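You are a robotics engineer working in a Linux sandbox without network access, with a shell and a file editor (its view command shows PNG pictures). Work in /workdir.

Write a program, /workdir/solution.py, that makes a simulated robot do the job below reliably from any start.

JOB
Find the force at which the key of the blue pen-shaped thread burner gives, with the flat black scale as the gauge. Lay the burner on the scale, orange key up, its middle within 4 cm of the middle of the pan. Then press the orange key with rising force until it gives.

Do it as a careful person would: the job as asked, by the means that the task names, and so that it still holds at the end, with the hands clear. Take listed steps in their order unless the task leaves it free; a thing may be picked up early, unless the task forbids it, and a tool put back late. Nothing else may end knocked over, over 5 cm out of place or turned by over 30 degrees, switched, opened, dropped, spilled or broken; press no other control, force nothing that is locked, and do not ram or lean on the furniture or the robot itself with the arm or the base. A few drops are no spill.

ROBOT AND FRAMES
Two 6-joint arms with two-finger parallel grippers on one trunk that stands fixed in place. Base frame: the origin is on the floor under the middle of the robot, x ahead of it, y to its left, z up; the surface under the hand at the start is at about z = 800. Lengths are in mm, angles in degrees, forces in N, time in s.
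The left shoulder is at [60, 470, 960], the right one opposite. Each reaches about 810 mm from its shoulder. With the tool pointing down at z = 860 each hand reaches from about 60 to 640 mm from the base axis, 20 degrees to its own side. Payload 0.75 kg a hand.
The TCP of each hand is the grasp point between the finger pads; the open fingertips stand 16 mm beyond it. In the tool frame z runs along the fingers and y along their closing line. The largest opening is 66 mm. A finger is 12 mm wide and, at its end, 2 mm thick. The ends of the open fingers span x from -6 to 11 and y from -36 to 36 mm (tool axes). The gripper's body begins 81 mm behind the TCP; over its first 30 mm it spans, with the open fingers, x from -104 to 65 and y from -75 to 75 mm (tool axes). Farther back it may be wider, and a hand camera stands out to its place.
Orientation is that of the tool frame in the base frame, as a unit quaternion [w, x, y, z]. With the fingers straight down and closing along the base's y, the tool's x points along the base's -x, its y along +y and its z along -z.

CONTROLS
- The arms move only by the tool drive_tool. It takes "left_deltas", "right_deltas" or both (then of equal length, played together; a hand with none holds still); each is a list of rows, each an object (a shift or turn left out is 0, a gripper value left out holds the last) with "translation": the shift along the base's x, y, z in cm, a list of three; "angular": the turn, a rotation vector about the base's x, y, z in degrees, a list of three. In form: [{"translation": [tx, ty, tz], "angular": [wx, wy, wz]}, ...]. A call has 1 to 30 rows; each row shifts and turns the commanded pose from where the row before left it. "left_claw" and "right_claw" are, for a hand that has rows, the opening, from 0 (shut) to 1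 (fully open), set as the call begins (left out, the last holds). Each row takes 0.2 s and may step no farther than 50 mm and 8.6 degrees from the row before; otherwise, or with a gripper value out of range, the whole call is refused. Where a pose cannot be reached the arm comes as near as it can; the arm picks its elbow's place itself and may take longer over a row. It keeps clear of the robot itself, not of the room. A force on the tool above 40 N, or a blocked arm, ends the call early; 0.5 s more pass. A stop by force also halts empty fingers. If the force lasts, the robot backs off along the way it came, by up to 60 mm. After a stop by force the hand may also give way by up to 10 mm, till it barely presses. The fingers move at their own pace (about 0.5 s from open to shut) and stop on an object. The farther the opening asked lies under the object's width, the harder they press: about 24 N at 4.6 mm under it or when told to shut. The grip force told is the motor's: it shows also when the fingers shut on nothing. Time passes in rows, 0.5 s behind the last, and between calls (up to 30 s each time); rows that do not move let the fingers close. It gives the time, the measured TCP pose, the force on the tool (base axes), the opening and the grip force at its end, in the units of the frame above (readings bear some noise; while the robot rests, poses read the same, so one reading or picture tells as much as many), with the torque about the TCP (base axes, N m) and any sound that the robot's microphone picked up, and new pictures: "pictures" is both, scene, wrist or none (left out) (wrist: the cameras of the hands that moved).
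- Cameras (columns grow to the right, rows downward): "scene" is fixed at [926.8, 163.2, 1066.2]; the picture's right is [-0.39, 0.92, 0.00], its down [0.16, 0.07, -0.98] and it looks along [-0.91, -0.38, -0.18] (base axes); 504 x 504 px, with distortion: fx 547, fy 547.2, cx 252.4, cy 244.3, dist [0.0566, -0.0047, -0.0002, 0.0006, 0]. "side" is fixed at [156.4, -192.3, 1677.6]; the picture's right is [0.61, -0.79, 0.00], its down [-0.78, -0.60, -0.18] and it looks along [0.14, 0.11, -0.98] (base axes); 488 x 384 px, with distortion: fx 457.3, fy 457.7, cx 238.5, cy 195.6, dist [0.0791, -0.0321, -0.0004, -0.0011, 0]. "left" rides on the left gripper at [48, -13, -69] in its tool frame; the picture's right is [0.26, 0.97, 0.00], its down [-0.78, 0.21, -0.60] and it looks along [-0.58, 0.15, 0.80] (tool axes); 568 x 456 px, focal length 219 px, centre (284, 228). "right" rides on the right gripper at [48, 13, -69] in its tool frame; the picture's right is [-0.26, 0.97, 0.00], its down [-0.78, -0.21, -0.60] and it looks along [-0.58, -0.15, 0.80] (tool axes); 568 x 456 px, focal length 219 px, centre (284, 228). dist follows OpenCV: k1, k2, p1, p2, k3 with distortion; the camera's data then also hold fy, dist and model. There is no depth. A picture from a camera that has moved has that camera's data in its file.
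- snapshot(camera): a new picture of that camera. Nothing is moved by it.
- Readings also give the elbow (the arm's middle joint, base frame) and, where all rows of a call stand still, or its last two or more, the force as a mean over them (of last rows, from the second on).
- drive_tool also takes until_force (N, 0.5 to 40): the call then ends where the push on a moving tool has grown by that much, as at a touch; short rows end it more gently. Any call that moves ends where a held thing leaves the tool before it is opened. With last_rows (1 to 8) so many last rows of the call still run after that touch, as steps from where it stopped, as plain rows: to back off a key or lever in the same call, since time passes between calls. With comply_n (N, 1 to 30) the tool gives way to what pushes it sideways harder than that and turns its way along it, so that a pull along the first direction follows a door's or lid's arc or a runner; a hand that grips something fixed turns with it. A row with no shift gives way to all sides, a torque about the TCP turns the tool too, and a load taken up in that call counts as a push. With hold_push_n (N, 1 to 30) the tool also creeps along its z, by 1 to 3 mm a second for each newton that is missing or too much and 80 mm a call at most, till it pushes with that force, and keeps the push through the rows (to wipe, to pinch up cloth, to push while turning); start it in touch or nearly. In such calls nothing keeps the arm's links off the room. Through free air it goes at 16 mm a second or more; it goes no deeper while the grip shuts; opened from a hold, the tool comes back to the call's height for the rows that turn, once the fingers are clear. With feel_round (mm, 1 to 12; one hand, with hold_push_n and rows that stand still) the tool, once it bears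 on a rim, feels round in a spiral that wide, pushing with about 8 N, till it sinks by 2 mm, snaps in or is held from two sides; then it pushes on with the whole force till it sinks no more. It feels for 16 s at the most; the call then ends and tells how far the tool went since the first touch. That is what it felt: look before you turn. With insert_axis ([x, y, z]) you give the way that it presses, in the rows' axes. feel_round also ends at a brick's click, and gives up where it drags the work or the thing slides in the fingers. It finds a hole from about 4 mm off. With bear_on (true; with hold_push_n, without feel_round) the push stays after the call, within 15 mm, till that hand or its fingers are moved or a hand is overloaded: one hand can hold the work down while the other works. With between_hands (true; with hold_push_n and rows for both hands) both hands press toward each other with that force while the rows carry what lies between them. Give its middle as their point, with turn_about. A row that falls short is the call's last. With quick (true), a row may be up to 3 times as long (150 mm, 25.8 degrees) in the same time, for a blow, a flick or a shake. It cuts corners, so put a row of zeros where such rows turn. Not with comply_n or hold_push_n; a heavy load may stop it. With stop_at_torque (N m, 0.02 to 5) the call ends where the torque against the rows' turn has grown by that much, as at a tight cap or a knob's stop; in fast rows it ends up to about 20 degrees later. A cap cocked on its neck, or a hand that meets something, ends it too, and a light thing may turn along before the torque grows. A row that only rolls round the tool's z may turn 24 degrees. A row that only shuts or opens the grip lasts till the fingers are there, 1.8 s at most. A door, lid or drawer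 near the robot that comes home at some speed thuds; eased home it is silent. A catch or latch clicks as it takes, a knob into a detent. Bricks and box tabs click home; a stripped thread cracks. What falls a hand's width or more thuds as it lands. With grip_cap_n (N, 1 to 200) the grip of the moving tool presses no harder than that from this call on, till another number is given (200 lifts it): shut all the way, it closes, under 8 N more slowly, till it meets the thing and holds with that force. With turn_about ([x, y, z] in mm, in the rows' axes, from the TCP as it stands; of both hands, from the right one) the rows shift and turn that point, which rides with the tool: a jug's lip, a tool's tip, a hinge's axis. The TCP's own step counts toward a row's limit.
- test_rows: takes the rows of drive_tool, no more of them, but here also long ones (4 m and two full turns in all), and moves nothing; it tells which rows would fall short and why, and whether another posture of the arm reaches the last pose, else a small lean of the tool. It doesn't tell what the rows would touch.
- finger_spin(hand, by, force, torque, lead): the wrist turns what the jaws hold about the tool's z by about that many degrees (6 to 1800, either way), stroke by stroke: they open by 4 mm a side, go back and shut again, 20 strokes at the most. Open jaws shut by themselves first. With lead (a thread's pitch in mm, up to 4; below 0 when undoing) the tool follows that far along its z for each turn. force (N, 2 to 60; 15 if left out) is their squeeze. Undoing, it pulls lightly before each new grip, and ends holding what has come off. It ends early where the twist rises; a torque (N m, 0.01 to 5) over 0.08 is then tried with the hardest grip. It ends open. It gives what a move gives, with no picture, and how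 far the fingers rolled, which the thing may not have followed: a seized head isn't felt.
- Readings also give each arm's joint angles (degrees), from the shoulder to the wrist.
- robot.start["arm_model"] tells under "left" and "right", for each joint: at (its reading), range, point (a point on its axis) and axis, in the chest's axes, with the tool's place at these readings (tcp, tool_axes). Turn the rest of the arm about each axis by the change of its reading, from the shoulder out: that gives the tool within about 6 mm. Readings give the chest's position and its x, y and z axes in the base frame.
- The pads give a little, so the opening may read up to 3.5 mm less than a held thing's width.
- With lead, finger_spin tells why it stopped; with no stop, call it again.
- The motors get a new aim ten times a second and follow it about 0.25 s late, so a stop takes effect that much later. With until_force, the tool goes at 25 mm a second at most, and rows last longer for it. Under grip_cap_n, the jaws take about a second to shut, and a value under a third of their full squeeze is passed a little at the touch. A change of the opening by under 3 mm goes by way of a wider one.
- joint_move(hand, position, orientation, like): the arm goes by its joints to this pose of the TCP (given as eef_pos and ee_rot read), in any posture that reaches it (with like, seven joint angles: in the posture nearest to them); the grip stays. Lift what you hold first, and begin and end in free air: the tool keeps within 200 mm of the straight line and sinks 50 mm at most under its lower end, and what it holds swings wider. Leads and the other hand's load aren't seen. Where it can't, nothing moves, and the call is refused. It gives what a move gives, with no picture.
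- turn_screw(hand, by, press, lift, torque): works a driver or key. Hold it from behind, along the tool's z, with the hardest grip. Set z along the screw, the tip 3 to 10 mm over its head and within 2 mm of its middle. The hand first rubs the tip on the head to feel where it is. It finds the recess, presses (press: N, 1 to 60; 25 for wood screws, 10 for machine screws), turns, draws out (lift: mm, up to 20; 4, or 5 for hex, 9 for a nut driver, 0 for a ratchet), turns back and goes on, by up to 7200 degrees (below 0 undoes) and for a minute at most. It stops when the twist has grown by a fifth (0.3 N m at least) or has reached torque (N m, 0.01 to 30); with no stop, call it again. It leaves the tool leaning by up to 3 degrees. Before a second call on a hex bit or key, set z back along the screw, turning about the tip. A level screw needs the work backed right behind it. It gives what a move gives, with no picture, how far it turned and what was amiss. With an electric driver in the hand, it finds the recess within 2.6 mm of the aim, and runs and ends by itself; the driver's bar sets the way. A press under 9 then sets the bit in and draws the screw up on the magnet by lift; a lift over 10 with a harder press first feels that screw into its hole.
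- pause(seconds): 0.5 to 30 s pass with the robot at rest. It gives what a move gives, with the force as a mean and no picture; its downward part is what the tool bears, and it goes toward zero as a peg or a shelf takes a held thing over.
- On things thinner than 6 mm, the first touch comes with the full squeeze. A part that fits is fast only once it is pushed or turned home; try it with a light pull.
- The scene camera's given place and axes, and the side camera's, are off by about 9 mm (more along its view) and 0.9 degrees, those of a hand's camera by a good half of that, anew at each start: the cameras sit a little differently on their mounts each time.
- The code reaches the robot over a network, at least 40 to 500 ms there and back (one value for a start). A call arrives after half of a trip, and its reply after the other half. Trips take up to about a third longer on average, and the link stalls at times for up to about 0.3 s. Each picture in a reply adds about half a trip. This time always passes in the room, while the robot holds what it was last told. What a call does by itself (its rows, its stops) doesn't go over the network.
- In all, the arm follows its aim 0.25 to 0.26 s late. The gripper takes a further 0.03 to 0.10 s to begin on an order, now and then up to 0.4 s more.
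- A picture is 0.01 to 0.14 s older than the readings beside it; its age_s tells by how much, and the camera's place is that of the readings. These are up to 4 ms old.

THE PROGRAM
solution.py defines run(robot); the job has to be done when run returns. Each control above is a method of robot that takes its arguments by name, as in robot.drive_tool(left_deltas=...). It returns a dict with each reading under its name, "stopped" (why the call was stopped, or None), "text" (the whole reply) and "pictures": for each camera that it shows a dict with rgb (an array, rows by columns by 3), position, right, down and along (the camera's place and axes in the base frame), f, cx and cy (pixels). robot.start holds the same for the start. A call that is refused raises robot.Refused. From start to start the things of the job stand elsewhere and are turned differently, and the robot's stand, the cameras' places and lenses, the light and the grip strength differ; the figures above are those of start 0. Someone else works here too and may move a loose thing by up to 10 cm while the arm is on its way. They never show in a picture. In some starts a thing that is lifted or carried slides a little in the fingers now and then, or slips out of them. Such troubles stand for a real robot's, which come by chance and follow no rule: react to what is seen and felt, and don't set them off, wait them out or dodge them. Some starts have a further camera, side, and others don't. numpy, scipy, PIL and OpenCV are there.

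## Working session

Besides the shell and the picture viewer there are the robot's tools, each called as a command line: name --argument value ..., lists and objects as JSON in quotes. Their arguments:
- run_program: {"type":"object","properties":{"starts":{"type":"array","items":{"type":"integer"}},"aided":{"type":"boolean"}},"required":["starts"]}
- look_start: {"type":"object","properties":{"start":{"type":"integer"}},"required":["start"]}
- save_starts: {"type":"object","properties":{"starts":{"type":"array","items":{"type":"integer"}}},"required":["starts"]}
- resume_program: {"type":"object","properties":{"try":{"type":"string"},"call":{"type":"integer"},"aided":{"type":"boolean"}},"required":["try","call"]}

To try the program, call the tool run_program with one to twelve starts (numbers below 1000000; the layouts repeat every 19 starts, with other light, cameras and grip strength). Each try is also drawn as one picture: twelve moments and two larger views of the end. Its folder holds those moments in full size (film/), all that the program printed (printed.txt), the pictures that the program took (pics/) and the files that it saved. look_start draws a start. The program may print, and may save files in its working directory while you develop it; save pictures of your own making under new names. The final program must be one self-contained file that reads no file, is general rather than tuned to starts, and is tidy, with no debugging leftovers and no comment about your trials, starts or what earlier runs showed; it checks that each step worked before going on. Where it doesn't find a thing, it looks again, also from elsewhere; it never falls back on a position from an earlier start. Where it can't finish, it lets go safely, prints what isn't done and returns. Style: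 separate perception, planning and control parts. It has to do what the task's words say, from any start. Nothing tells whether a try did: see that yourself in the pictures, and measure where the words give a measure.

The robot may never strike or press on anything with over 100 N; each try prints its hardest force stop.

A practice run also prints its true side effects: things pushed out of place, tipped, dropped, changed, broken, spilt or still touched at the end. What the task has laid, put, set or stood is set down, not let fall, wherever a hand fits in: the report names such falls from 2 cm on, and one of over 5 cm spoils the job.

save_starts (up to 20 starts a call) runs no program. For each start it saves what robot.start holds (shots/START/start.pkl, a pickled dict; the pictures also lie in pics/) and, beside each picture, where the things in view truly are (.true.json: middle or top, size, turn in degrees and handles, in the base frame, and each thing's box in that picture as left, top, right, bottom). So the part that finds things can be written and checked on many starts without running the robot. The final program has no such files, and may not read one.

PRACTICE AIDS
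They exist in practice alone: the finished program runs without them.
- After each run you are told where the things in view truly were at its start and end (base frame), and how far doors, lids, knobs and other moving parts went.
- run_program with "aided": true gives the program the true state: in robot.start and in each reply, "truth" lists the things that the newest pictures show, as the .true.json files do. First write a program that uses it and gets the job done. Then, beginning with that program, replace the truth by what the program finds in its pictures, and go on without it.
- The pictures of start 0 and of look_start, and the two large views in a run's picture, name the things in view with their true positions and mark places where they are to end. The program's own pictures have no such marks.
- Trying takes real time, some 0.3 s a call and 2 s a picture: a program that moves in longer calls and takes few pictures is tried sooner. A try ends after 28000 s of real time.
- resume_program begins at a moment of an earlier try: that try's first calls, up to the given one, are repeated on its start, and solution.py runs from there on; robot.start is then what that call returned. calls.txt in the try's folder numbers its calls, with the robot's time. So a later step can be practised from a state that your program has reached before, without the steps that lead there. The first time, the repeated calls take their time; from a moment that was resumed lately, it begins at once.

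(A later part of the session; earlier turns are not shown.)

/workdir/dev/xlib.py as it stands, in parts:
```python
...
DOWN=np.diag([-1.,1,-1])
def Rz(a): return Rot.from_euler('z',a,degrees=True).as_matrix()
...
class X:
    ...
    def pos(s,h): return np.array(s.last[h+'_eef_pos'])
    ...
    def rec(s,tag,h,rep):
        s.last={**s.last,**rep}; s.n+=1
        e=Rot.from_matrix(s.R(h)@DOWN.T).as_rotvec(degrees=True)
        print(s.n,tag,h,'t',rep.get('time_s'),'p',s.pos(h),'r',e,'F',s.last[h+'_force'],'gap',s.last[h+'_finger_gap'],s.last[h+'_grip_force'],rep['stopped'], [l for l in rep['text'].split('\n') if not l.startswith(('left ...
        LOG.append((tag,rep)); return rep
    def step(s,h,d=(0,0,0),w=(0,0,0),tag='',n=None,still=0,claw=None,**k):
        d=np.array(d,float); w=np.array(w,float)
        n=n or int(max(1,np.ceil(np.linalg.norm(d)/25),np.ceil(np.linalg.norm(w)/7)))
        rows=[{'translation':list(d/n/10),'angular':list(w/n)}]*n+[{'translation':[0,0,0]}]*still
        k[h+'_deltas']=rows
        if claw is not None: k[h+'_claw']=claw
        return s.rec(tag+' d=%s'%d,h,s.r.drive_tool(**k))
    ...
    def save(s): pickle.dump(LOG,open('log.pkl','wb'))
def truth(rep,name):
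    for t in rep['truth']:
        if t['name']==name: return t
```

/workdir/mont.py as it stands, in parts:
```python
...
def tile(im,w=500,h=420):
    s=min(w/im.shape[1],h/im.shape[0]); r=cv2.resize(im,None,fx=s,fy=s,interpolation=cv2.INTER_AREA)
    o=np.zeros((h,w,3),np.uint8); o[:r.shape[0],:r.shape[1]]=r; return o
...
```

View /workdir/pics/g.png

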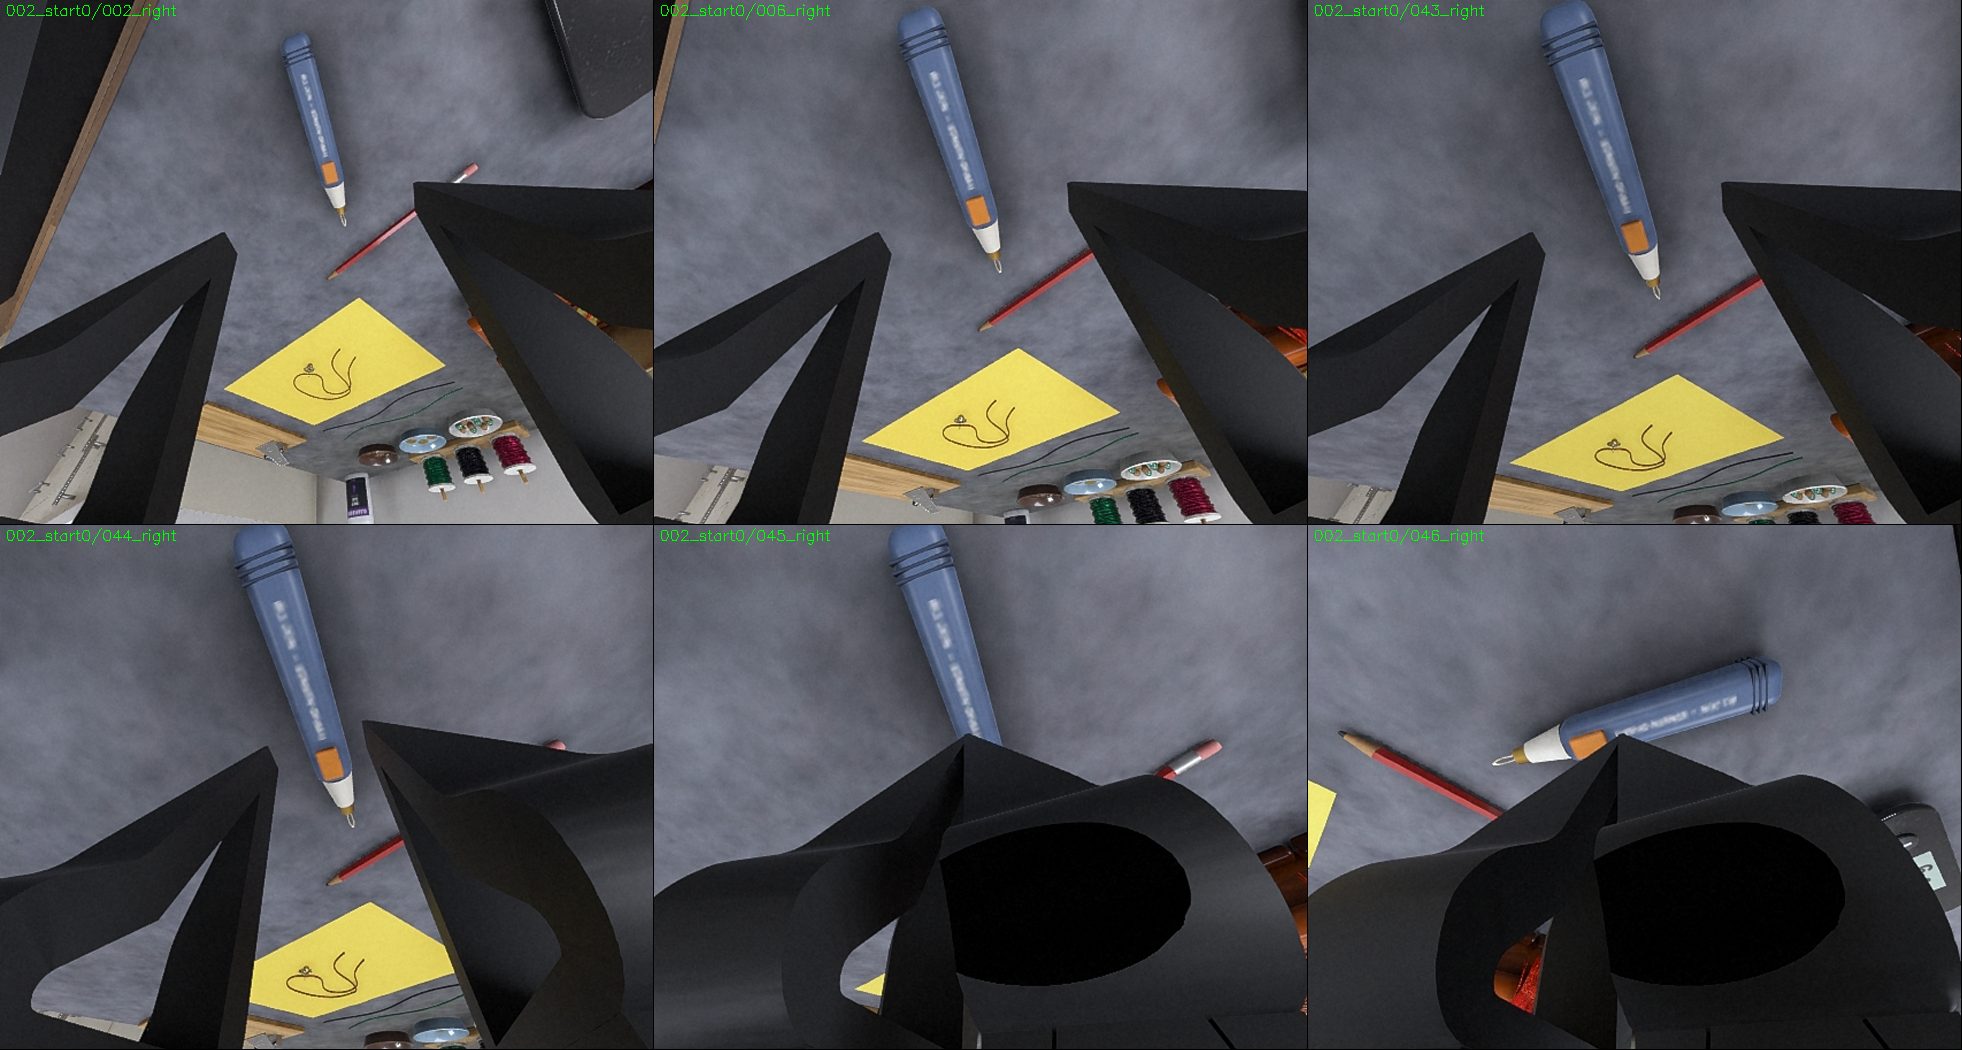

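```bash
cd /workdir; cat > dev/a1.py <<'E'
import cv2,numpy as np,json
P='runs/002_start0/pics/'
a=cv2.imread(P+'046_right.png')[90:240,140:440]; a=cv2.resize(a,None,fx=4,fy=4,interpolation=cv2.INTER_CUBIC)
b=cv2.imread(P+'044_right.png')[140:290,200:360]; b=cv2.resize(b,None,fx=4,fy=4,interpolation=cv2.INTER_CUBIC)
top=np.hstack([a,b])
c=cv2.imread(P+'045_scene.png')[170:370,60:290]; c=cv2.resize(c,None,fx=4,fy=4,interpolation=cv2.INTER_CUBIC)
d=cv2.imread('shots/7/pics/000_scene.png')[304:504,120:350]; d=cv2.resize(d,None,fx=4,fy=4,interpolation=cv2.INTER_CUBIC)
cv2.imwrite('pics/g.png',np.vstack([top,np.hstack([c,d])]))
for n in ['000','002','006','043','044']:
    im=cv2.imread(P+n+'_right.png'); cam=json.load(open(P+n+'_right.json'))
    hsv=cv2.cvtColor(im,cv2.COLOR_BGR2HSV)
    R=np.array([cam['right'],cam['down'],cam['along']]); v=R@(np.array([344,-190,822.5])-cam['position'])
    uv=v[:2]/v[2]*cam['f']+[cam['cx'],cam['cy']]
    m=cv2.inRange(hsv,(8,140,120),(18,255,255)); k,l,st,ce=cv2.connectedComponentsWithStats(m)
    i=min([j for j in range(1,k) if st[j,4]>30],key=lambda j:np.linalg.norm(ce[j]-uv))
    print(n,uv,ce[i],st[i,4],v[2])
E
python3 dev/a1.py
```

```text
000 [401.58265191  43.83447252] [394.3   35.62] 100 258.4447399999999
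002 [292.4287067 151.3056008] [286.34459459 149.60135135] 148 200.36375999999996
006 [288.15877962 183.37765888] [281.32907348 182.75079872] 313 143.20472999999998
043 [290.34116015 204.74649845] [284.11479592 205.45153061] 392 126.09212999999995
044 [293.42104053 206.35835333] [286.36515513 207.25059666] 419 123.97082999999996
```

View /workdir/pics/g.png

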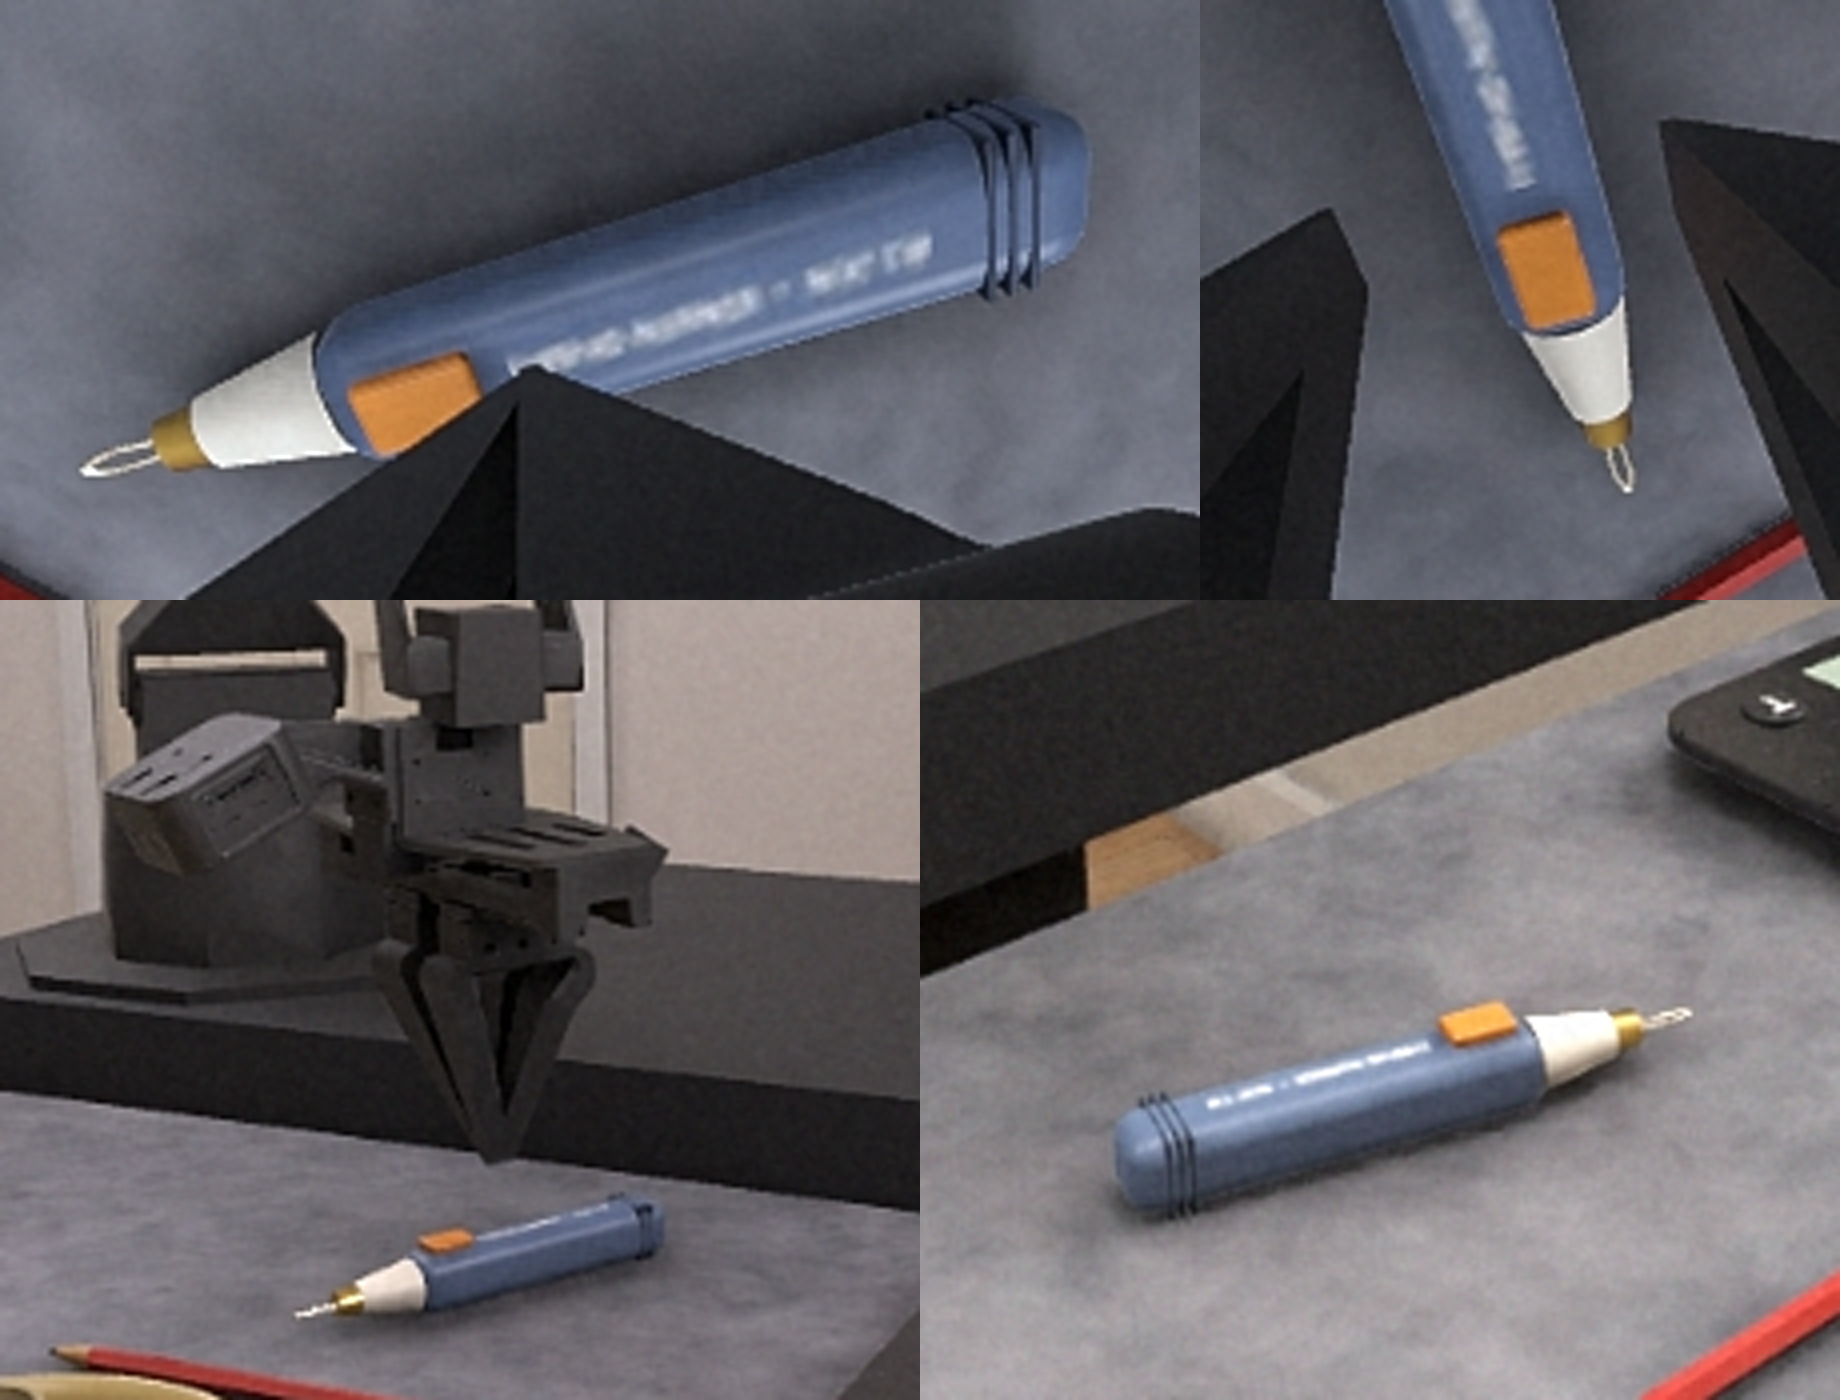

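```bash
cd /workdir; cat > dev/a2.py <<'E'
import cv2,numpy as np
T=[]
for i in [0,2,3,6,9,13,15,17]:
    r=[]
    for h in ('left','right'):
        im=cv2.imread(f'shots/{i}/pics/000_{h}.png')[130:260,150:420]
        im=(255*(im/255.)**0.6).astype(np.uint8)
        r.append(cv2.resize(im,None,fx=1.8,fy=1.8,interpolation=cv2.INTER_CUBIC))
    T.append(np.hstack(r))
cv2.imwrite('pics/g.png',np.vstack([np.hstack(T[i:i+2]) for i in range(0,8,2)]))
E
python3 dev/a2.py
```

```text
(no output)
```

View /workdir/pics/g.png

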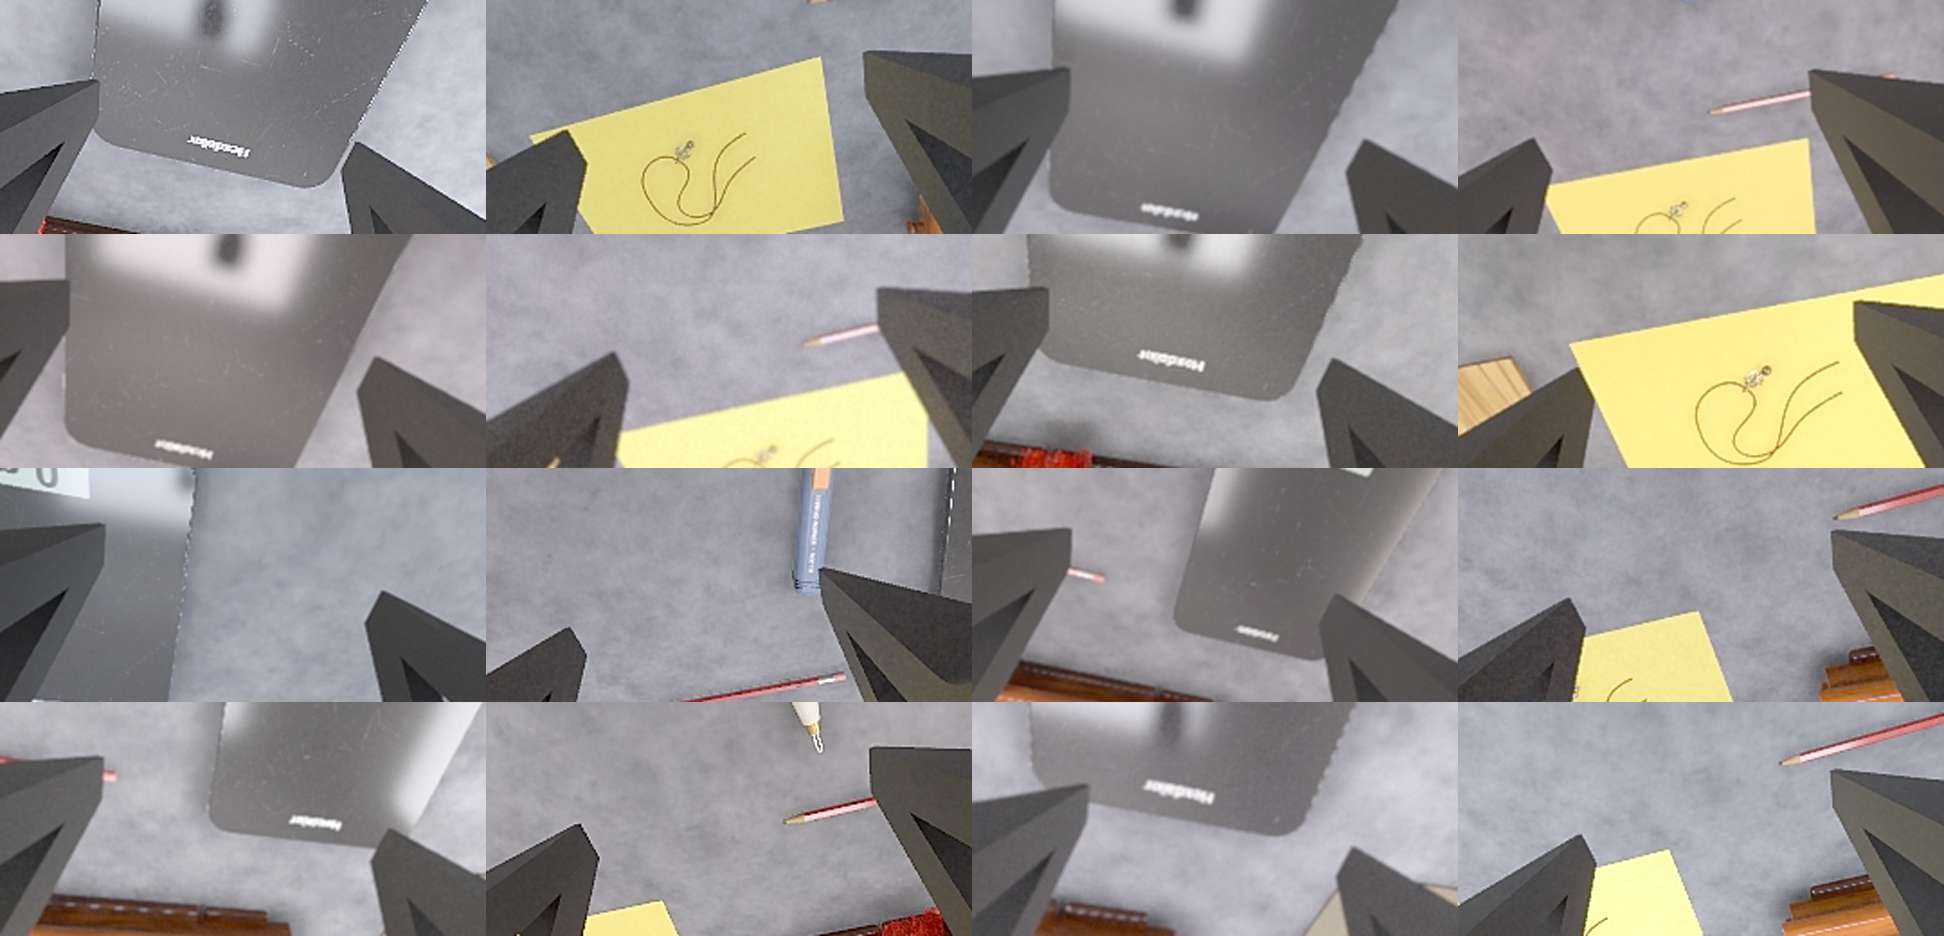

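```bash
cd /workdir; cat > dev/fing.py <<'E'
import cv2,numpy as np,json,pickle
from scipy.spatial.transform import Rotation as Rot
from scipy.optimize import least_squares
from scipy.ndimage import map_coordinates, gaussian_filter
np.set_printoptions(precision=3,suppress=True,linewidth=150)
def q2R(q): return Rot.from_quat([q[1],q[2],q[3],q[0]]).as_matrix()
data=[]
mount={}
for i in range(19):
    s=pickle.load(open(f'shots/{i}/start.pkl','rb'))
    for h in ('left','right'):
        p=s['pictures'][h]; Rt=q2R(s[h+'_ee_rot'])
        A=np.array([p['right'],p['down'],p['along']])@Rt; c=Rt.T@(p['position']-s[h+'_eef_pos'])
        mount.setdefault(h,[]).append((A,c,p['f']))
        data.append(dict(id=(i,h),h=h,im=p['rgb'],g=66.,f=p['f']))
for h in mount:
    A=np.mean([m[0] for m in mount[h]],0); c=np.mean([m[1] for m in mount[h]],0)
    print(h,A,c,np.std([m[1] for m in mount[h]],0),np.std([m[0] for m in mount[h]],0).max(),set(m[2] for m in mount[h]))
    mount[h]=(Rot.from_matrix(A).as_matrix(),c)
data.append(dict(id=(0,'right'),h='right',im=cv2.imread('runs/002_start0/pics/044_right.png')[:,:,::-1],g=33.,f=219.4))
def proj(P,h,x,f=219.4):
    A,c=mount[h]; A=Rot.from_rotvec(x[3:],degrees=True).as_matrix()@A
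    v=(P-c-x[:3]@mount[h][0])@A.T
    return v[...,:2]/v[...,2:]*f+[284-.5,228-.5]
def poly(sh,g,s):
    xa,ta,za,xb,tb,zb,ux,uy,lx,ly=sh
    A=np.array([xa,g/2+ta,za]);B=np.array([xb,g/2+tb,zb])
    P=np.array([A+22*np.array([ux,uy,-1]),A,B,B+25*np.array([lx,ly,-1])]); P[:,1]*=s; return P
T=[np.linspace(0,.92,14),np.linspace(.25,.75,6),np.linspace(.08,1,14)]
def samples(sh,g,h,x):
    p=[];n=[]
    for s in (-1,1):
        q=proj(poly(sh,g,s),h,x)
        for k in range(3):
            d=q[k+1]-q[k]; nn=np.array([d[1],-d[0]])/np.linalg.norm(d)*(-s)
            p.append(q[k]+T[k][:,None]*d); n.append(np.tile(nn,(len(T[k]),1)))
    return np.vstack(p),np.vstack(n)
def samp(L,p): return map_coordinates(L,[p[...,1],p[...,0]],order=1,mode='nearest')
sh=np.array([7,1.5,16,-5,.5,16,.2,.45,-.3,0.])
for d in data:
    d['L']=gaussian_filter(np.log(d['im'].mean(2)+8),0.8); d['x']=np.zeros(6)
def coarse(d):
    Lb=gaussian_filter(d['L'],1.2); best=(-9,0)
    for z in np.arange(-15,16,2.5):
        for a in np.arange(-10,10.1,1):
            for b in np.arange(-10,10.1,1):
                x=np.array([a,b,z,0,0,0.]); p,n=samples(sh,d['g'],d['h'],x)
                sc=np.clip(samp(Lb,p+2.5*n)-samp(Lb,p-2.5*n),-.3,.5).mean()
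                if sc>best[0]: best=(sc,x)
    return best
def edges(d,r):
    p,n=samples(sh,d['g'],d['h'],d['x']); t=np.arange(-r,r+.01,.25)
    Q=p[:,None]+t[None,:,None]*n[:,None]; E=np.exp(d['L'])
    gr=samp(E,Q+.7*n[:,None])-samp(E,Q-.7*n[:,None]); k=gr.argmax(1)
    d['e']=p+t[k][:,None]*n; d['w']=np.clip(gr.max(1)/8,0,1)
def res(sh_,d,x):
    p,n=samples(sh_,d['g'],d['h'],x); return ((p-d['e'])*n).sum(1)*d['w']
ids=sorted(set(d['id'] for d in data))
def ba(free):
    global sh
    X={d['id']:d['x'] for d in data}
    def f(v):
        r=[res(v[:10],d,v[10+6*ids.index(d['id']):][:6])/.3 for d in data]
        pri=(v[10:].reshape(-1,6)/[3,3,4,.4,.4,.4]).ravel()
        return np.concatenate(r+[pri,[(v[2]-16)/.05,(v[5]-16)/.5]])
    from scipy.sparse import lil_matrix
    m=68; S=lil_matrix((m*len(data)+6*len(ids)+2,10+6*len(ids)))
    S[:,:10]=1
    for k,d in enumerate(data): j=10+6*ids.index(d['id']); S[k*m:(k+1)*m,j:j+6]=1
    for j in range(6*len(ids)): S[m*len(data)+j,10+j]=1
    o=least_squares(f,np.concatenate([sh]+[X[i] for i in ids]),jac_sparsity=S,loss='soft_l1',x_scale='jac',max_nfev=40)
    sh=o.x[:10]
    for d in data: d['x']=o.x[10+6*ids.index(d['id']):][:6]
    print(sh,o.cost)
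# initial shape from hand-picked lines of one picture
pk=np.array([[(0,300),(194,202),(206,220),(152,456)],[(568,166),(360,159),(361,183),(520,456)]],float)
def f0(v):
    r=[]
    for s,k in zip((-1,1),pk):
        q=proj(poly(v[:10],66,s),'right',np.r_[v[10:],0,0,0])
        r+=list(q[1]-k[1])+list(q[2]-k[2])
        for a,b,c in((0,1,0),(3,2,3)):
            dd=k[a]-k[b]; nn=np.array([dd[1],-dd[0]])/np.linalg.norm(dd); r.append((q[c]-k[b])@nn)
    return np.r_[r,(v[:6]-sh[:6])*3,v[10:]/5]
o=least_squares(f0,np.r_[sh,0,0,0]); sh=o.x[:10]; print(o.x)
for d in data[:-1]: sc,d['x']=coarse(d); print(d['id'],round(sc,2),d['x'][:3])
data[-1]['x']=data[1]['x']
for r in (5,3,2,2):
    for d in data: edges(d,r)
    ba(1)
X=np.array([d['x'] for d in data[:-1]]); print(X.mean(0),X.std(0))
print([round(float(np.sqrt((res(sh,d,d['x'])**2).mean())),2) for d in data])
pickle.dump((sh,{d['id']:d['x'] for d in data}),open('dev/fing.pkl','wb')); print(data[1]['x'],data[0]['x'])
E
time python3 dev/fing.py
```

```text
left [[ 0.256  0.967 -0.   ]
 [-0.776  0.206 -0.596]
 [-0.577  0.153  0.803]] [ 47.486 -12.458 -69.492] [0.597 0.984 0.163] 0.0010887774120782528 {219.4}
right [[-0.257  0.967 -0.   ]
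 [-0.776 -0.206 -0.596]
 [-0.577 -0.153  0.803]] [ 47.975  12.62  -70.484] [0.473 0.749 0.221] 0.001169680234205617 {219.4}
[ 6.485  1.359 15.818 -4.454  0.904 16.158  0.101  0.819 -0.458  0.179  3.004  1.827  8.183]
(0, 'left') 0.46 [ 3.   0.  -7.5]
(0, 'right') 0.48 [3.  2.  7.5]
(1, 'left') 0.45 [  3.   -2.  -12.5]
(1, 'right') 0.44 [ 0.  -2.  -7.5]
(2, 'left') 0.48 [-2.  -1.   7.5]
(2, 'right') 0.5 [8.  0.  2.5]
(3, 'left') 0.5 [4.  3.  7.5]
(3, 'right') 0.5 [-4.  6. -5.]
(4, 'left') 0.48 [ -3.   6. -10.]
(4, 'right') 0.49 [-2.  8. 10.]
(5, 'left') 0.45 [ 1.  -1.  -7.5]
(5, 'right') 0.44 [ 8.  -4.  -2.5]
(6, 'left') 0.49 [5. 4. 0.]
(6, 'right') 0.5 [-4.  1.  0.]
(7, 'left') 0.46 [-4.  1.  5.]
(7, 'right') 0.5 [ 0.   1.  12.5]
(8, 'left') 0.45 [  5.   3. -15.]
(8, 'right') 0.44 [ 3.   0.  -2.5]
(9, 'left') 0.43 [-1.  3.  0.]
(9, 'right') 0.5 [  9.  -5. -10.]
(10, 'left') 0.49 [ 2.  -5.   7.5]
(10, 'right') 0.5 [-7.  1.  0.]
(11, 'left') 0.46 [-3.   4.  -7.5]
(11, 'right') 0.5 [0. 1. 0.]
(12, 'left') 0.47 [-2.   1.   7.5]
(12, 'right') 0.47 [ -4.   2. -15.]
(13, 'left') 0.46 [ 2.   5.  -7.5]
(13, 'right') 0.46 [ 0.   5.  -7.5]
(14, 'left') 0.49 [-2.  4. -5.]
(14, 'right') 0.44 [2. 1. 0.]
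(15, 'left') 0.47 [-2.   3.   2.5]
(15, 'right') 0.5 [1.  5.  2.5]
(16, 'left') 0.49 [-5.  6.  0.]
(16, 'right') 0.5 [1. 6. 5.]
(17, 'left') 0.44 [-2. -1. -5.]
(17, 'right') 0.45 [ -2.    4.  -12.5]
(18, 'left') 0.45 [-4.   5.  -2.5]
(18, 'right') 0.5 [-2.  7.  5.]
[ 8.154  0.244 16.006 -1.871 -0.165 14.967  0.201  0.436 -0.356  0.098] 951.6786844761183
[ 8.671  0.297 16.006 -1.349 -0.128 14.951  0.2    0.441 -0.348  0.094] 508.3307689010159
[ 8.698  0.304 16.006 -1.292 -0.143 14.968  0.2    0.438 -0.35   0.095] 452.64289427533083
[ 8.718  0.293 16.005 -1.278 -0.143 14.985  0.2    0.439 -0.35   0.095] 460.2898987700095
[ 0.082  0.078 -0.223 -0.002 -0.06  -0.054] [3.326 2.562 6.609 0.279 0.292 0.352]
[0.18, 0.17, 0.16, 0.17, 0.18, 0.13, 0.13, 0.2, 0.19, 0.16, 0.16, 0.17, 0.15, 0.16, 0.11, 0.17, 0.14, 0.16, 0.14, 0.18, 0.18, 0.2, 0.14, 0.21, 0.2, 0.18, 0.17, 0.25, 0.19, 0.17, 0.34, 0.29, 0.17, 0.14, 0.24, 0.27, 0.15, 0.14, 0.21]
[ 1.776  0.768  8.424 -0.431 -0.239 -0.695] [ 3.156 -1.594 -7.075  0.007 -0.303 -0.054]
real	1m10.331s
user	1m9.877s
sys	0m0.397s
```

```bash
cd /workdir; cat > dev/common.py <<'E'
import pickle,json,glob,numpy as np,cv2
def load(i):
    s=pickle.load(open(f'/workdir/shots/{i}/start.pkl','rb')); th={}
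    for f in glob.glob(f'/workdir/shots/{i}/pics/*.true.json'):
        for t in json.load(open(f))['things']: th[t['name']]=t
    return s,th
def project(p,P):
    v=(np.asarray(P,float)-p['position'])@np.array([p['right'],p['down'],p['along']]).T
    xy=v[...,:2]/v[...,2:]
    if 'dist' in p:
        r2=(xy**2).sum(-1,keepdims=True); xy=xy*(1+p['dist'][0]*r2+p['dist'][1]*r2**2)
    return xy*[p['f'],p.get('fy',p['f'])]+[p['cx']-.5,p['cy']-.5]
E
cat > dev/a3.py <<'E'
import sys; sys.path.insert(0,'dev')
from common import *
from scipy.ndimage import map_coordinates
K=[];T=[]
for i in range(19):
    s,th=load(i); b=th['thread burner']; a=np.radians(b['yaw']); e=np.array([np.cos(a),np.sin(a),0]); n=np.array([-e[1],e[0],0])
    K.append((np.array(th['thread burner key']['centre'])-b['centre'])@np.array([e,n,[0,0,1]]).T)
print(np.mean(K,0),np.std(K,0))
# ortho views of the scale
for i,c in [(1,'left'),(2,'left'),(3,'left'),(4,'left'),(11,'left'),(0,'side'),(9,'side'),(8,'side')]:
    s,th=load(i); p=s['pictures'][c]; c0=np.array(th['tea scale']['centre']); c0[2]=818
    u,v=np.meshgrid(np.arange(-110,110,.5),np.arange(-130,130,.5))
    P=c0+np.stack([-v,-u,0*u],-1); q=project(p,P).astype(np.float32)
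    T.append(cv2.remap(p['rgb'][:,:,::-1].copy(),q[...,0],q[...,1],cv2.INTER_CUBIC))
    cv2.rectangle(T[-1],(50,40),(390,480),(0,255,0),1)
cv2.imwrite('pics/g.png',np.vstack([np.hstack(T[:4]),np.hstack(T[4:])]))
E
python3 dev/a3.py
```

```text
[14.73878744 -0.021473   12.        ] [0.3855479  0.44495386 0.        ]
```

View /workdir/pics/g.png

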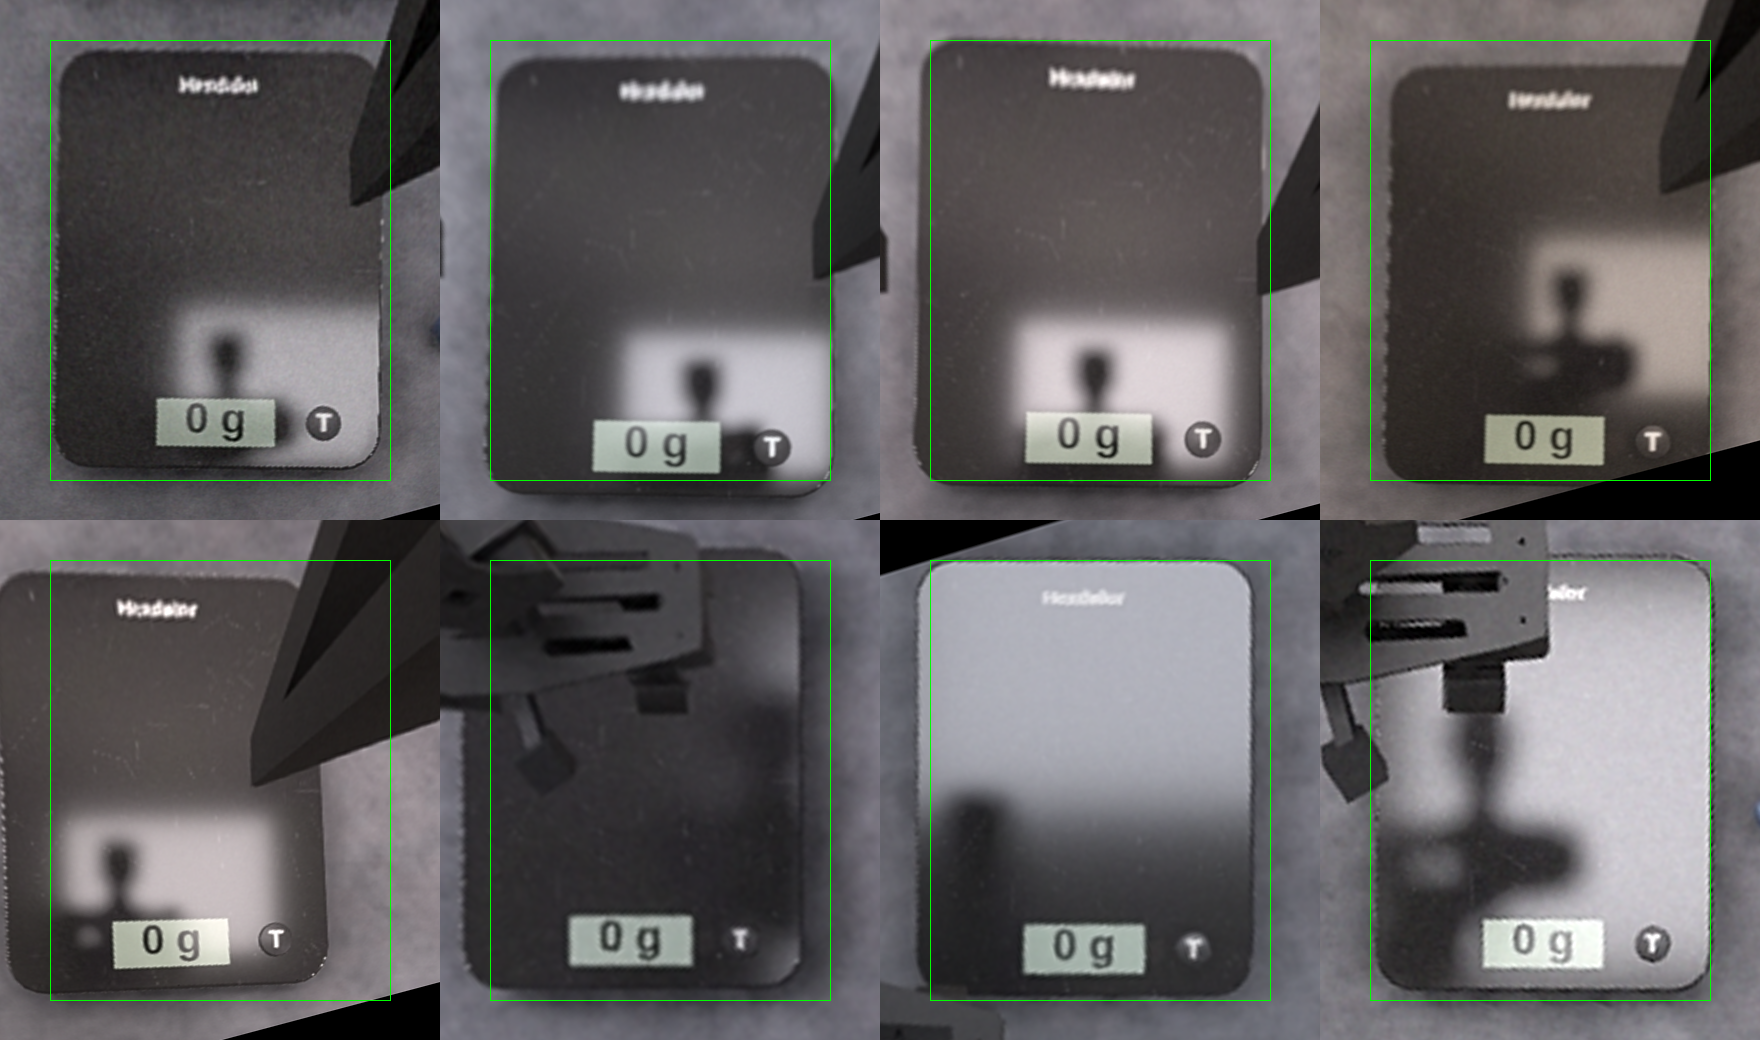

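```bash
cd /workdir; cat > dev/xper.py <<'E'
from scipy.optimize import least_squares
from scipy.ndimage import map_coordinates, gaussian_filter
MOUNT={'left':(np.array([[.256,.967,0],[-.776,.206,-.596],[-.577,.153,.803]]),np.array([47.5,-12.5,-69.5])),
'right':(np.array([[-.256,.967,0],[-.776,-.206,-.596],[-.577,-.153,.803]]),np.array([48,12.6,-70.5]))}
def cam_of(h,x):
    A,c=MOUNT[h]; return Rot.from_rotvec(x[3:],degrees=True).as_matrix()@Rot.from_matrix(A).as_matrix(), c+x[:3]@A
def proj(P,h,x):
    A,c=cam_of(h,x); v=(P-c)@A.T; return v[...,:2]/v[...,2:]*219.4+[283.5,227.5]
def key_world(x,h,cal,rep,zk,guess):
    im=rep['pictures'][h]['rgb']; hsv=cv2.cvtColor(im,cv2.COLOR_RGB2HSV)
    m=cv2.inRange(hsv,(8,130,110),(20,255,255)); k,l,st,ce=cv2.connectedComponentsWithStats(m)
    uv=proj(x.R(h).T@(guess-x.pos(h)),h,cal)
    i=min([j for j in range(1,k) if st[j,4]>100],key=lambda j:np.linalg.norm(ce[j]-uv))
    A,c=cam_of(h,cal); d=x.R(h)@A.T@np.r_[(ce[i]-[283.5,227.5])/219.4,1]; o=x.pos(h)+x.R(h)@c
    return o+d*(zk-o[2])/d[2]
class Y(X):
    def __init__(s,robot):
        X.__init__(s,robot); s.cmd={h:(s.pos(h),DOWN.copy()) for h in('left','right')}
    def to(s,h,p,R=None,tag='',**k):
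        p0,R0=s.cmd[h]; R=R0 if R is None else R; p=np.array(p,float)
        s.cmd[h]=(p,R)
        return s.step(h,p-p0,Rot.from_matrix(R@R0.T).as_rotvec(degrees=True),tag=tag,**k)
    def fine(s,h,p,n=3,**k):
        for i in range(n):
            e=np.array(p)-s.pos(h)
            if np.linalg.norm(e)<.8: break
            s.to(h,s.cmd[h][0]+e,tag='fine',still=2,**k)
E
sed -i "s/l.startswith(('left_','right_','chest','time_s'))/l.startswith(('left','right','chest','time_s'))/" dev/xlib.py
cat > dev/e2.py <<'E'
def run(robot):
    x=Y(robot); b=truth(robot.start,'thread burner'); c=np.array(b['centre']); pan=np.array(truth(robot.start,'tea scale pan')['top'])
    cal=np.array(CAL); h='right'
    x.to('left',[300,330,1000],DOWN,'park')
    e=Rz(b['yaw'])[:,0]; R=Rz(b['yaw']-180)@DOWN
    g=c-14*e
    x.to(h,[g[0],g[1],900],R,'over',claw=.65)
    rep=x.to(h,[g[0],g[1],850],R,'over',pictures='wrist',still=2)
    k=key_world(x,h,cal,rep,822.5,c+14.7*e+[0,0,13]); print('key',k)
    g=k-28*e-3.7*R[:,0]
    x.fine(h,[g[0],g[1],840]); x.to(h,x.cmd[h][0]+[0,0,-19]); x.fine(h,[g[0],g[1],820],2)
    x.step(h,pictures='both'); z0=x.pos(h)[2]
    x.step(h,claw=0,still=4,pictures='both',grip_cap_n=12)
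    x.to(h,x.cmd[h][0]+[0,0,45],pictures='both')
    R=Rz(-90)@DOWN; e=np.array([0,1.,0]); g=pan-14*e
    x.to(h,[g[0],g[1],865],R,'carry',pictures='both')
    x.to(h,[g[0],g[1],z0+24],pictures='wrist')
    for i in range(5): x.to(h,x.cmd[h][0]+[0,0,-3],pictures='wrist')
    x.step(h,claw=.6,still=3,pictures='wrist')
    k=pan+14.7*e
    x.to(h,x.cmd[h][0]+[0,0,40])
    rep=x.to(h,[k[0],k[1],870],pictures='wrist',still=2)
    k=key_world(x,h,cal,rep,840.5,k+[0,0,23]); print('key',k)
    g=k-3.7*R[:,0]
    x.fine(h,[g[0],g[1],866]); rep=x.step(h,pictures='wrist')
    k=key_world(x,h,cal,rep,840.5,k); print('key',k); g=k-3.7*R[:,0]
    x.step(h,claw=0,still=3)
    x.fine(h,[g[0],g[1],864]); x.step(h,pictures='both')
    for i in range(26):
        rep=x.to(h,x.cmd[h][0]+[0,0,-1],pictures='wrist',tag='press')
        print('     ',[(t['centre'],t.get('now'),t.get('tilt')) for t in rep['truth'] if 'burner' in t['name']])
        if truth(rep,'thread burner key') and truth(rep,'thread burner key')['now']>1.7: break
    for i in range(2): rep=x.to(h,x.cmd[h][0]+[0,0,-1],pictures='both',tag='press')
    x.to(h,x.cmd[h][0]+[0,0,60],pictures='wrist')
    x.save()
E
python3 - <<'E'
import pickle
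sh,c=pickle.load(open('dev/fing.pkl','rb'))
open('solution.py','w').write(open('dev/xlib.py').read()+open('dev/xper.py').read()+'CAL=%s\n'%[round(float(v),2) for v in c[(2,'right')]]+open('dev/e2.py').read())
E
```

```text
(no output)
```

run_program --starts '[2]' --aided true

```text
start 2: the program crashed; ended at 7 s after 3 calls; force stops 0; side effects: none; picture: runs/003_start2/film.png
truly, at the start (base frame, mm): thread burner middle [259.0, -354.0, 809.0], turned 177.0 degrees; tea scale pan top [368.0, -37.0, 818.0], turned -90.0 degrees; thread burner key middle [245.0, -353.0, 821.0], slid to -0.0 (shut 0.0, open 2.0); tea scale tare button middle [264.0, -92.0, 819.0], slid to -0.0 (shut 0.0, open 2.0); tea scale middle [350.0, -37.0, 809.0], turned -90.0 degrees; first tassel lock tip middle [535.0, -61.0, 841.0], turned to 1.1 degrees (shut -80.0, open 80.0); third tassel lock tip middle [536.0, -76.0, 842.0], turned to 0.1 degrees (shut -80.0, open 80.0); second tassel lock tip middle [537.0, -69.0, 843.0], turned to 0.1 degrees (shut -80.0, open 80.0); fourth tassel lock tip middle [539.0, -84.0, 842.0], turned to 0.0 degrees (shut -80.0, open 80.0); fifth tassel lock tip middle [538.0, -91.0, 840.0], turned to 0.0 degrees (shut -80.0, open 80.0); third tassel lock middle [568.0, -82.0, 858.0], turned to -0.1 degrees (shut -80.0, open 80.0); second tassel lock middle [569.0, -78.0, 858.0], turned to -0.1 degrees (shut -80.0, open 80.0); fourth tassel lock middle [568.0, -87.0, 858.0], turned to -0.1 degrees (shut -80.0, open 80.0); first tassel lock middle [569.0, -73.0, 857.0], turned to -0.1 degrees (shut -80.0, open 80.0); fifth tassel lock middle [568.0, -91.0, 857.0], turned to -0.1 degrees (shut -80.0, open 80.0); pencil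 middle [430.0, -277.0, 804.0], turned -90.0 degrees
truly, at the end (base frame, mm): thread burner middle [310.0, -434.0, 809.0], turned 174.0 degrees; tea scale pan top [368.0, -37.0, 818.0], turned -90.0 degrees; thread burner key middle [295.0, -433.0, 821.0], slid to -0.0 (shut 0.0, open 2.0); pencil middle [430.0, -277.0, 804.0], turned -90.0 degrees; tea scale tare button middle [264.0, -92.0, 819.0], slid to -0.0 (shut 0.0, open 2.0); pendant bead middle [533.0, -414.0, 805.0], turned to -0.6 degrees (shut -80.0, open 80.0); filigree pendant middle [542.0, -426.0, 801.0], turned -52.0 degrees; yellow paper sheet middle [585.0, -420.0, 800.0], its own corners [[480.0, -272.0, 801.0], [480.0, -569.0, 800.0], [690.0, -569.0, 800.0], [690.0, -272.0, 800.0]], 100% lying open; burgundy satin cord middle [592.0, -428.0, 802.0]; tea cloth middle [563.0, 382.0, 803.0], its own corners [[485.0, 471.0, 804.0], [479.0, 304.0, 803.0], [637.0, 296.0, 803.0], [642.0, 463.0, 803.0]], 100% lying open; tea scale middle [350.0, -37.0, 809.0], turned -90.0 degrees; fifth tassel lock tip middle [538.0, -91.0, 840.0], turned to 0.0 degrees (shut -80.0, open 80.0); fourth tassel lock tip middle [539.0, -84.0, 842.0], turned to 0.0 degrees (shut -80.0, open 80.0); third tassel lock tip middle [536.0, -76.0, 842.0], turned to 0.1 degrees (shut -80.0, open 80.0); second tassel lock tip middle [537.0, -69.0, 843.0], turned to 0.1 degrees (shut -80.0, open 80.0); first tassel lock tip middle [535.0, -61.0, 841.0], turned to 1.1 degrees (shut -80.0, open 80.0)
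truly, parts that move: thread burner key slides from 0 (shut) to 2 (open) mm: -0 at the start, -0 to -0 on the way, -0 at the end; tea scale tare button slides from 0 (shut) to 2 (open) mm: -0 at the start, -0 to -0 on the way, -0 at the end; first tassel lock tip turns from -80 (shut) to 80 (open) degrees: 1.1 at the start, 1.1 to 1.1 on the way, 1.1 at the end; third tassel lock tip turns from -80 (shut) to 80 (open) degrees: 0.1 at the start, 0.1 to 0.1 on the way, 0.1 at the end; second tassel lock tip turns from -80 (shut) to 80 (open) degrees: 0.1 at the start, 0.1 to 0.1 on the way, 0.1 at the end; fourth tassel lock tip turns from -80 (shut) to 80 (open) degrees: 0 at the start, 0 to 0 on the way, 0 at the end; fifth tassel lock tip turns from -80 (shut) to 80 (open) degrees: 0 at the start, 0 to 0 on the way, 0 at the end; third tassel lock turns from -80 (shut) to 80 (open) degrees: -0.1 at the start, -0.1 to -0.1 on the way, -0.1 at the end
1 park d=[ 14.  377.   32.7] left t 3.8 p [ 302.2  327.  1005.4] r [ 0.2  0.8 -0.2] F [10.7, -7.1, 1.2] gap 66.0 0.0 None []
2 over d=[ -50.3   -6.8 -192.5] right t 6.0 p [ 273.4 -353.9  906.2] r [-0.1 -0.2 -2.9] F [1.5, -0.4, 7.1] gap 43.1 0.0 None []
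3 over d=[  0.   0. -50.] right t 7.4 p [ 272.2 -354.3  855. ] r [-0.1 -0.3 -2.9] F [2.9, 0.9, 7.0] gap 43.1 0.0 None []
Traceback (most recent call last):
  File "solution.py", line 67, in run
    k=key_world(x,h,cal,rep,822.5,c+14.7*e+[0,0,13]); print('key',k)
  File "solution.py", line 43, in key_world
    i=min([j for j in range(1,k) if st[j,4]>100],key=lambda j:np.linalg.norm(ce[j]-uv))
ValueError: min() iterable argument is empty
```

```bash
cd /workdir; python3 - <<'E'
import pickle
s=open('dev/e2.py').read()
s=s.replace("""    x.to(h,[g[0],g[1],900],R,'over',claw=.65)
""","""    rep=x.to(h,[g[0],g[1],900],R,'over',claw=.65,pictures='both',still=8)
    b=truth(rep,'thread burner'); c=np.array(b['centre']); print(b); e=Rz(b['yaw'])[:,0]; R=Rz(b['yaw']-180)@DOWN; g=c-14*e
    x.to(h,[g[0],g[1],900],R,'over',claw=.65)
""")
open('dev/e2.py','w').write(s)
sh,c=pickle.load(open('dev/fing.pkl','rb'))
open('solution.py','w').write(open('dev/xlib.py').read()+open('dev/xper.py').read()+'CAL=%s\n'%[round(float(v),2) for v in c[(2,'right')]]+open('dev/e2.py').read())
E
```

```text
(no output)
```

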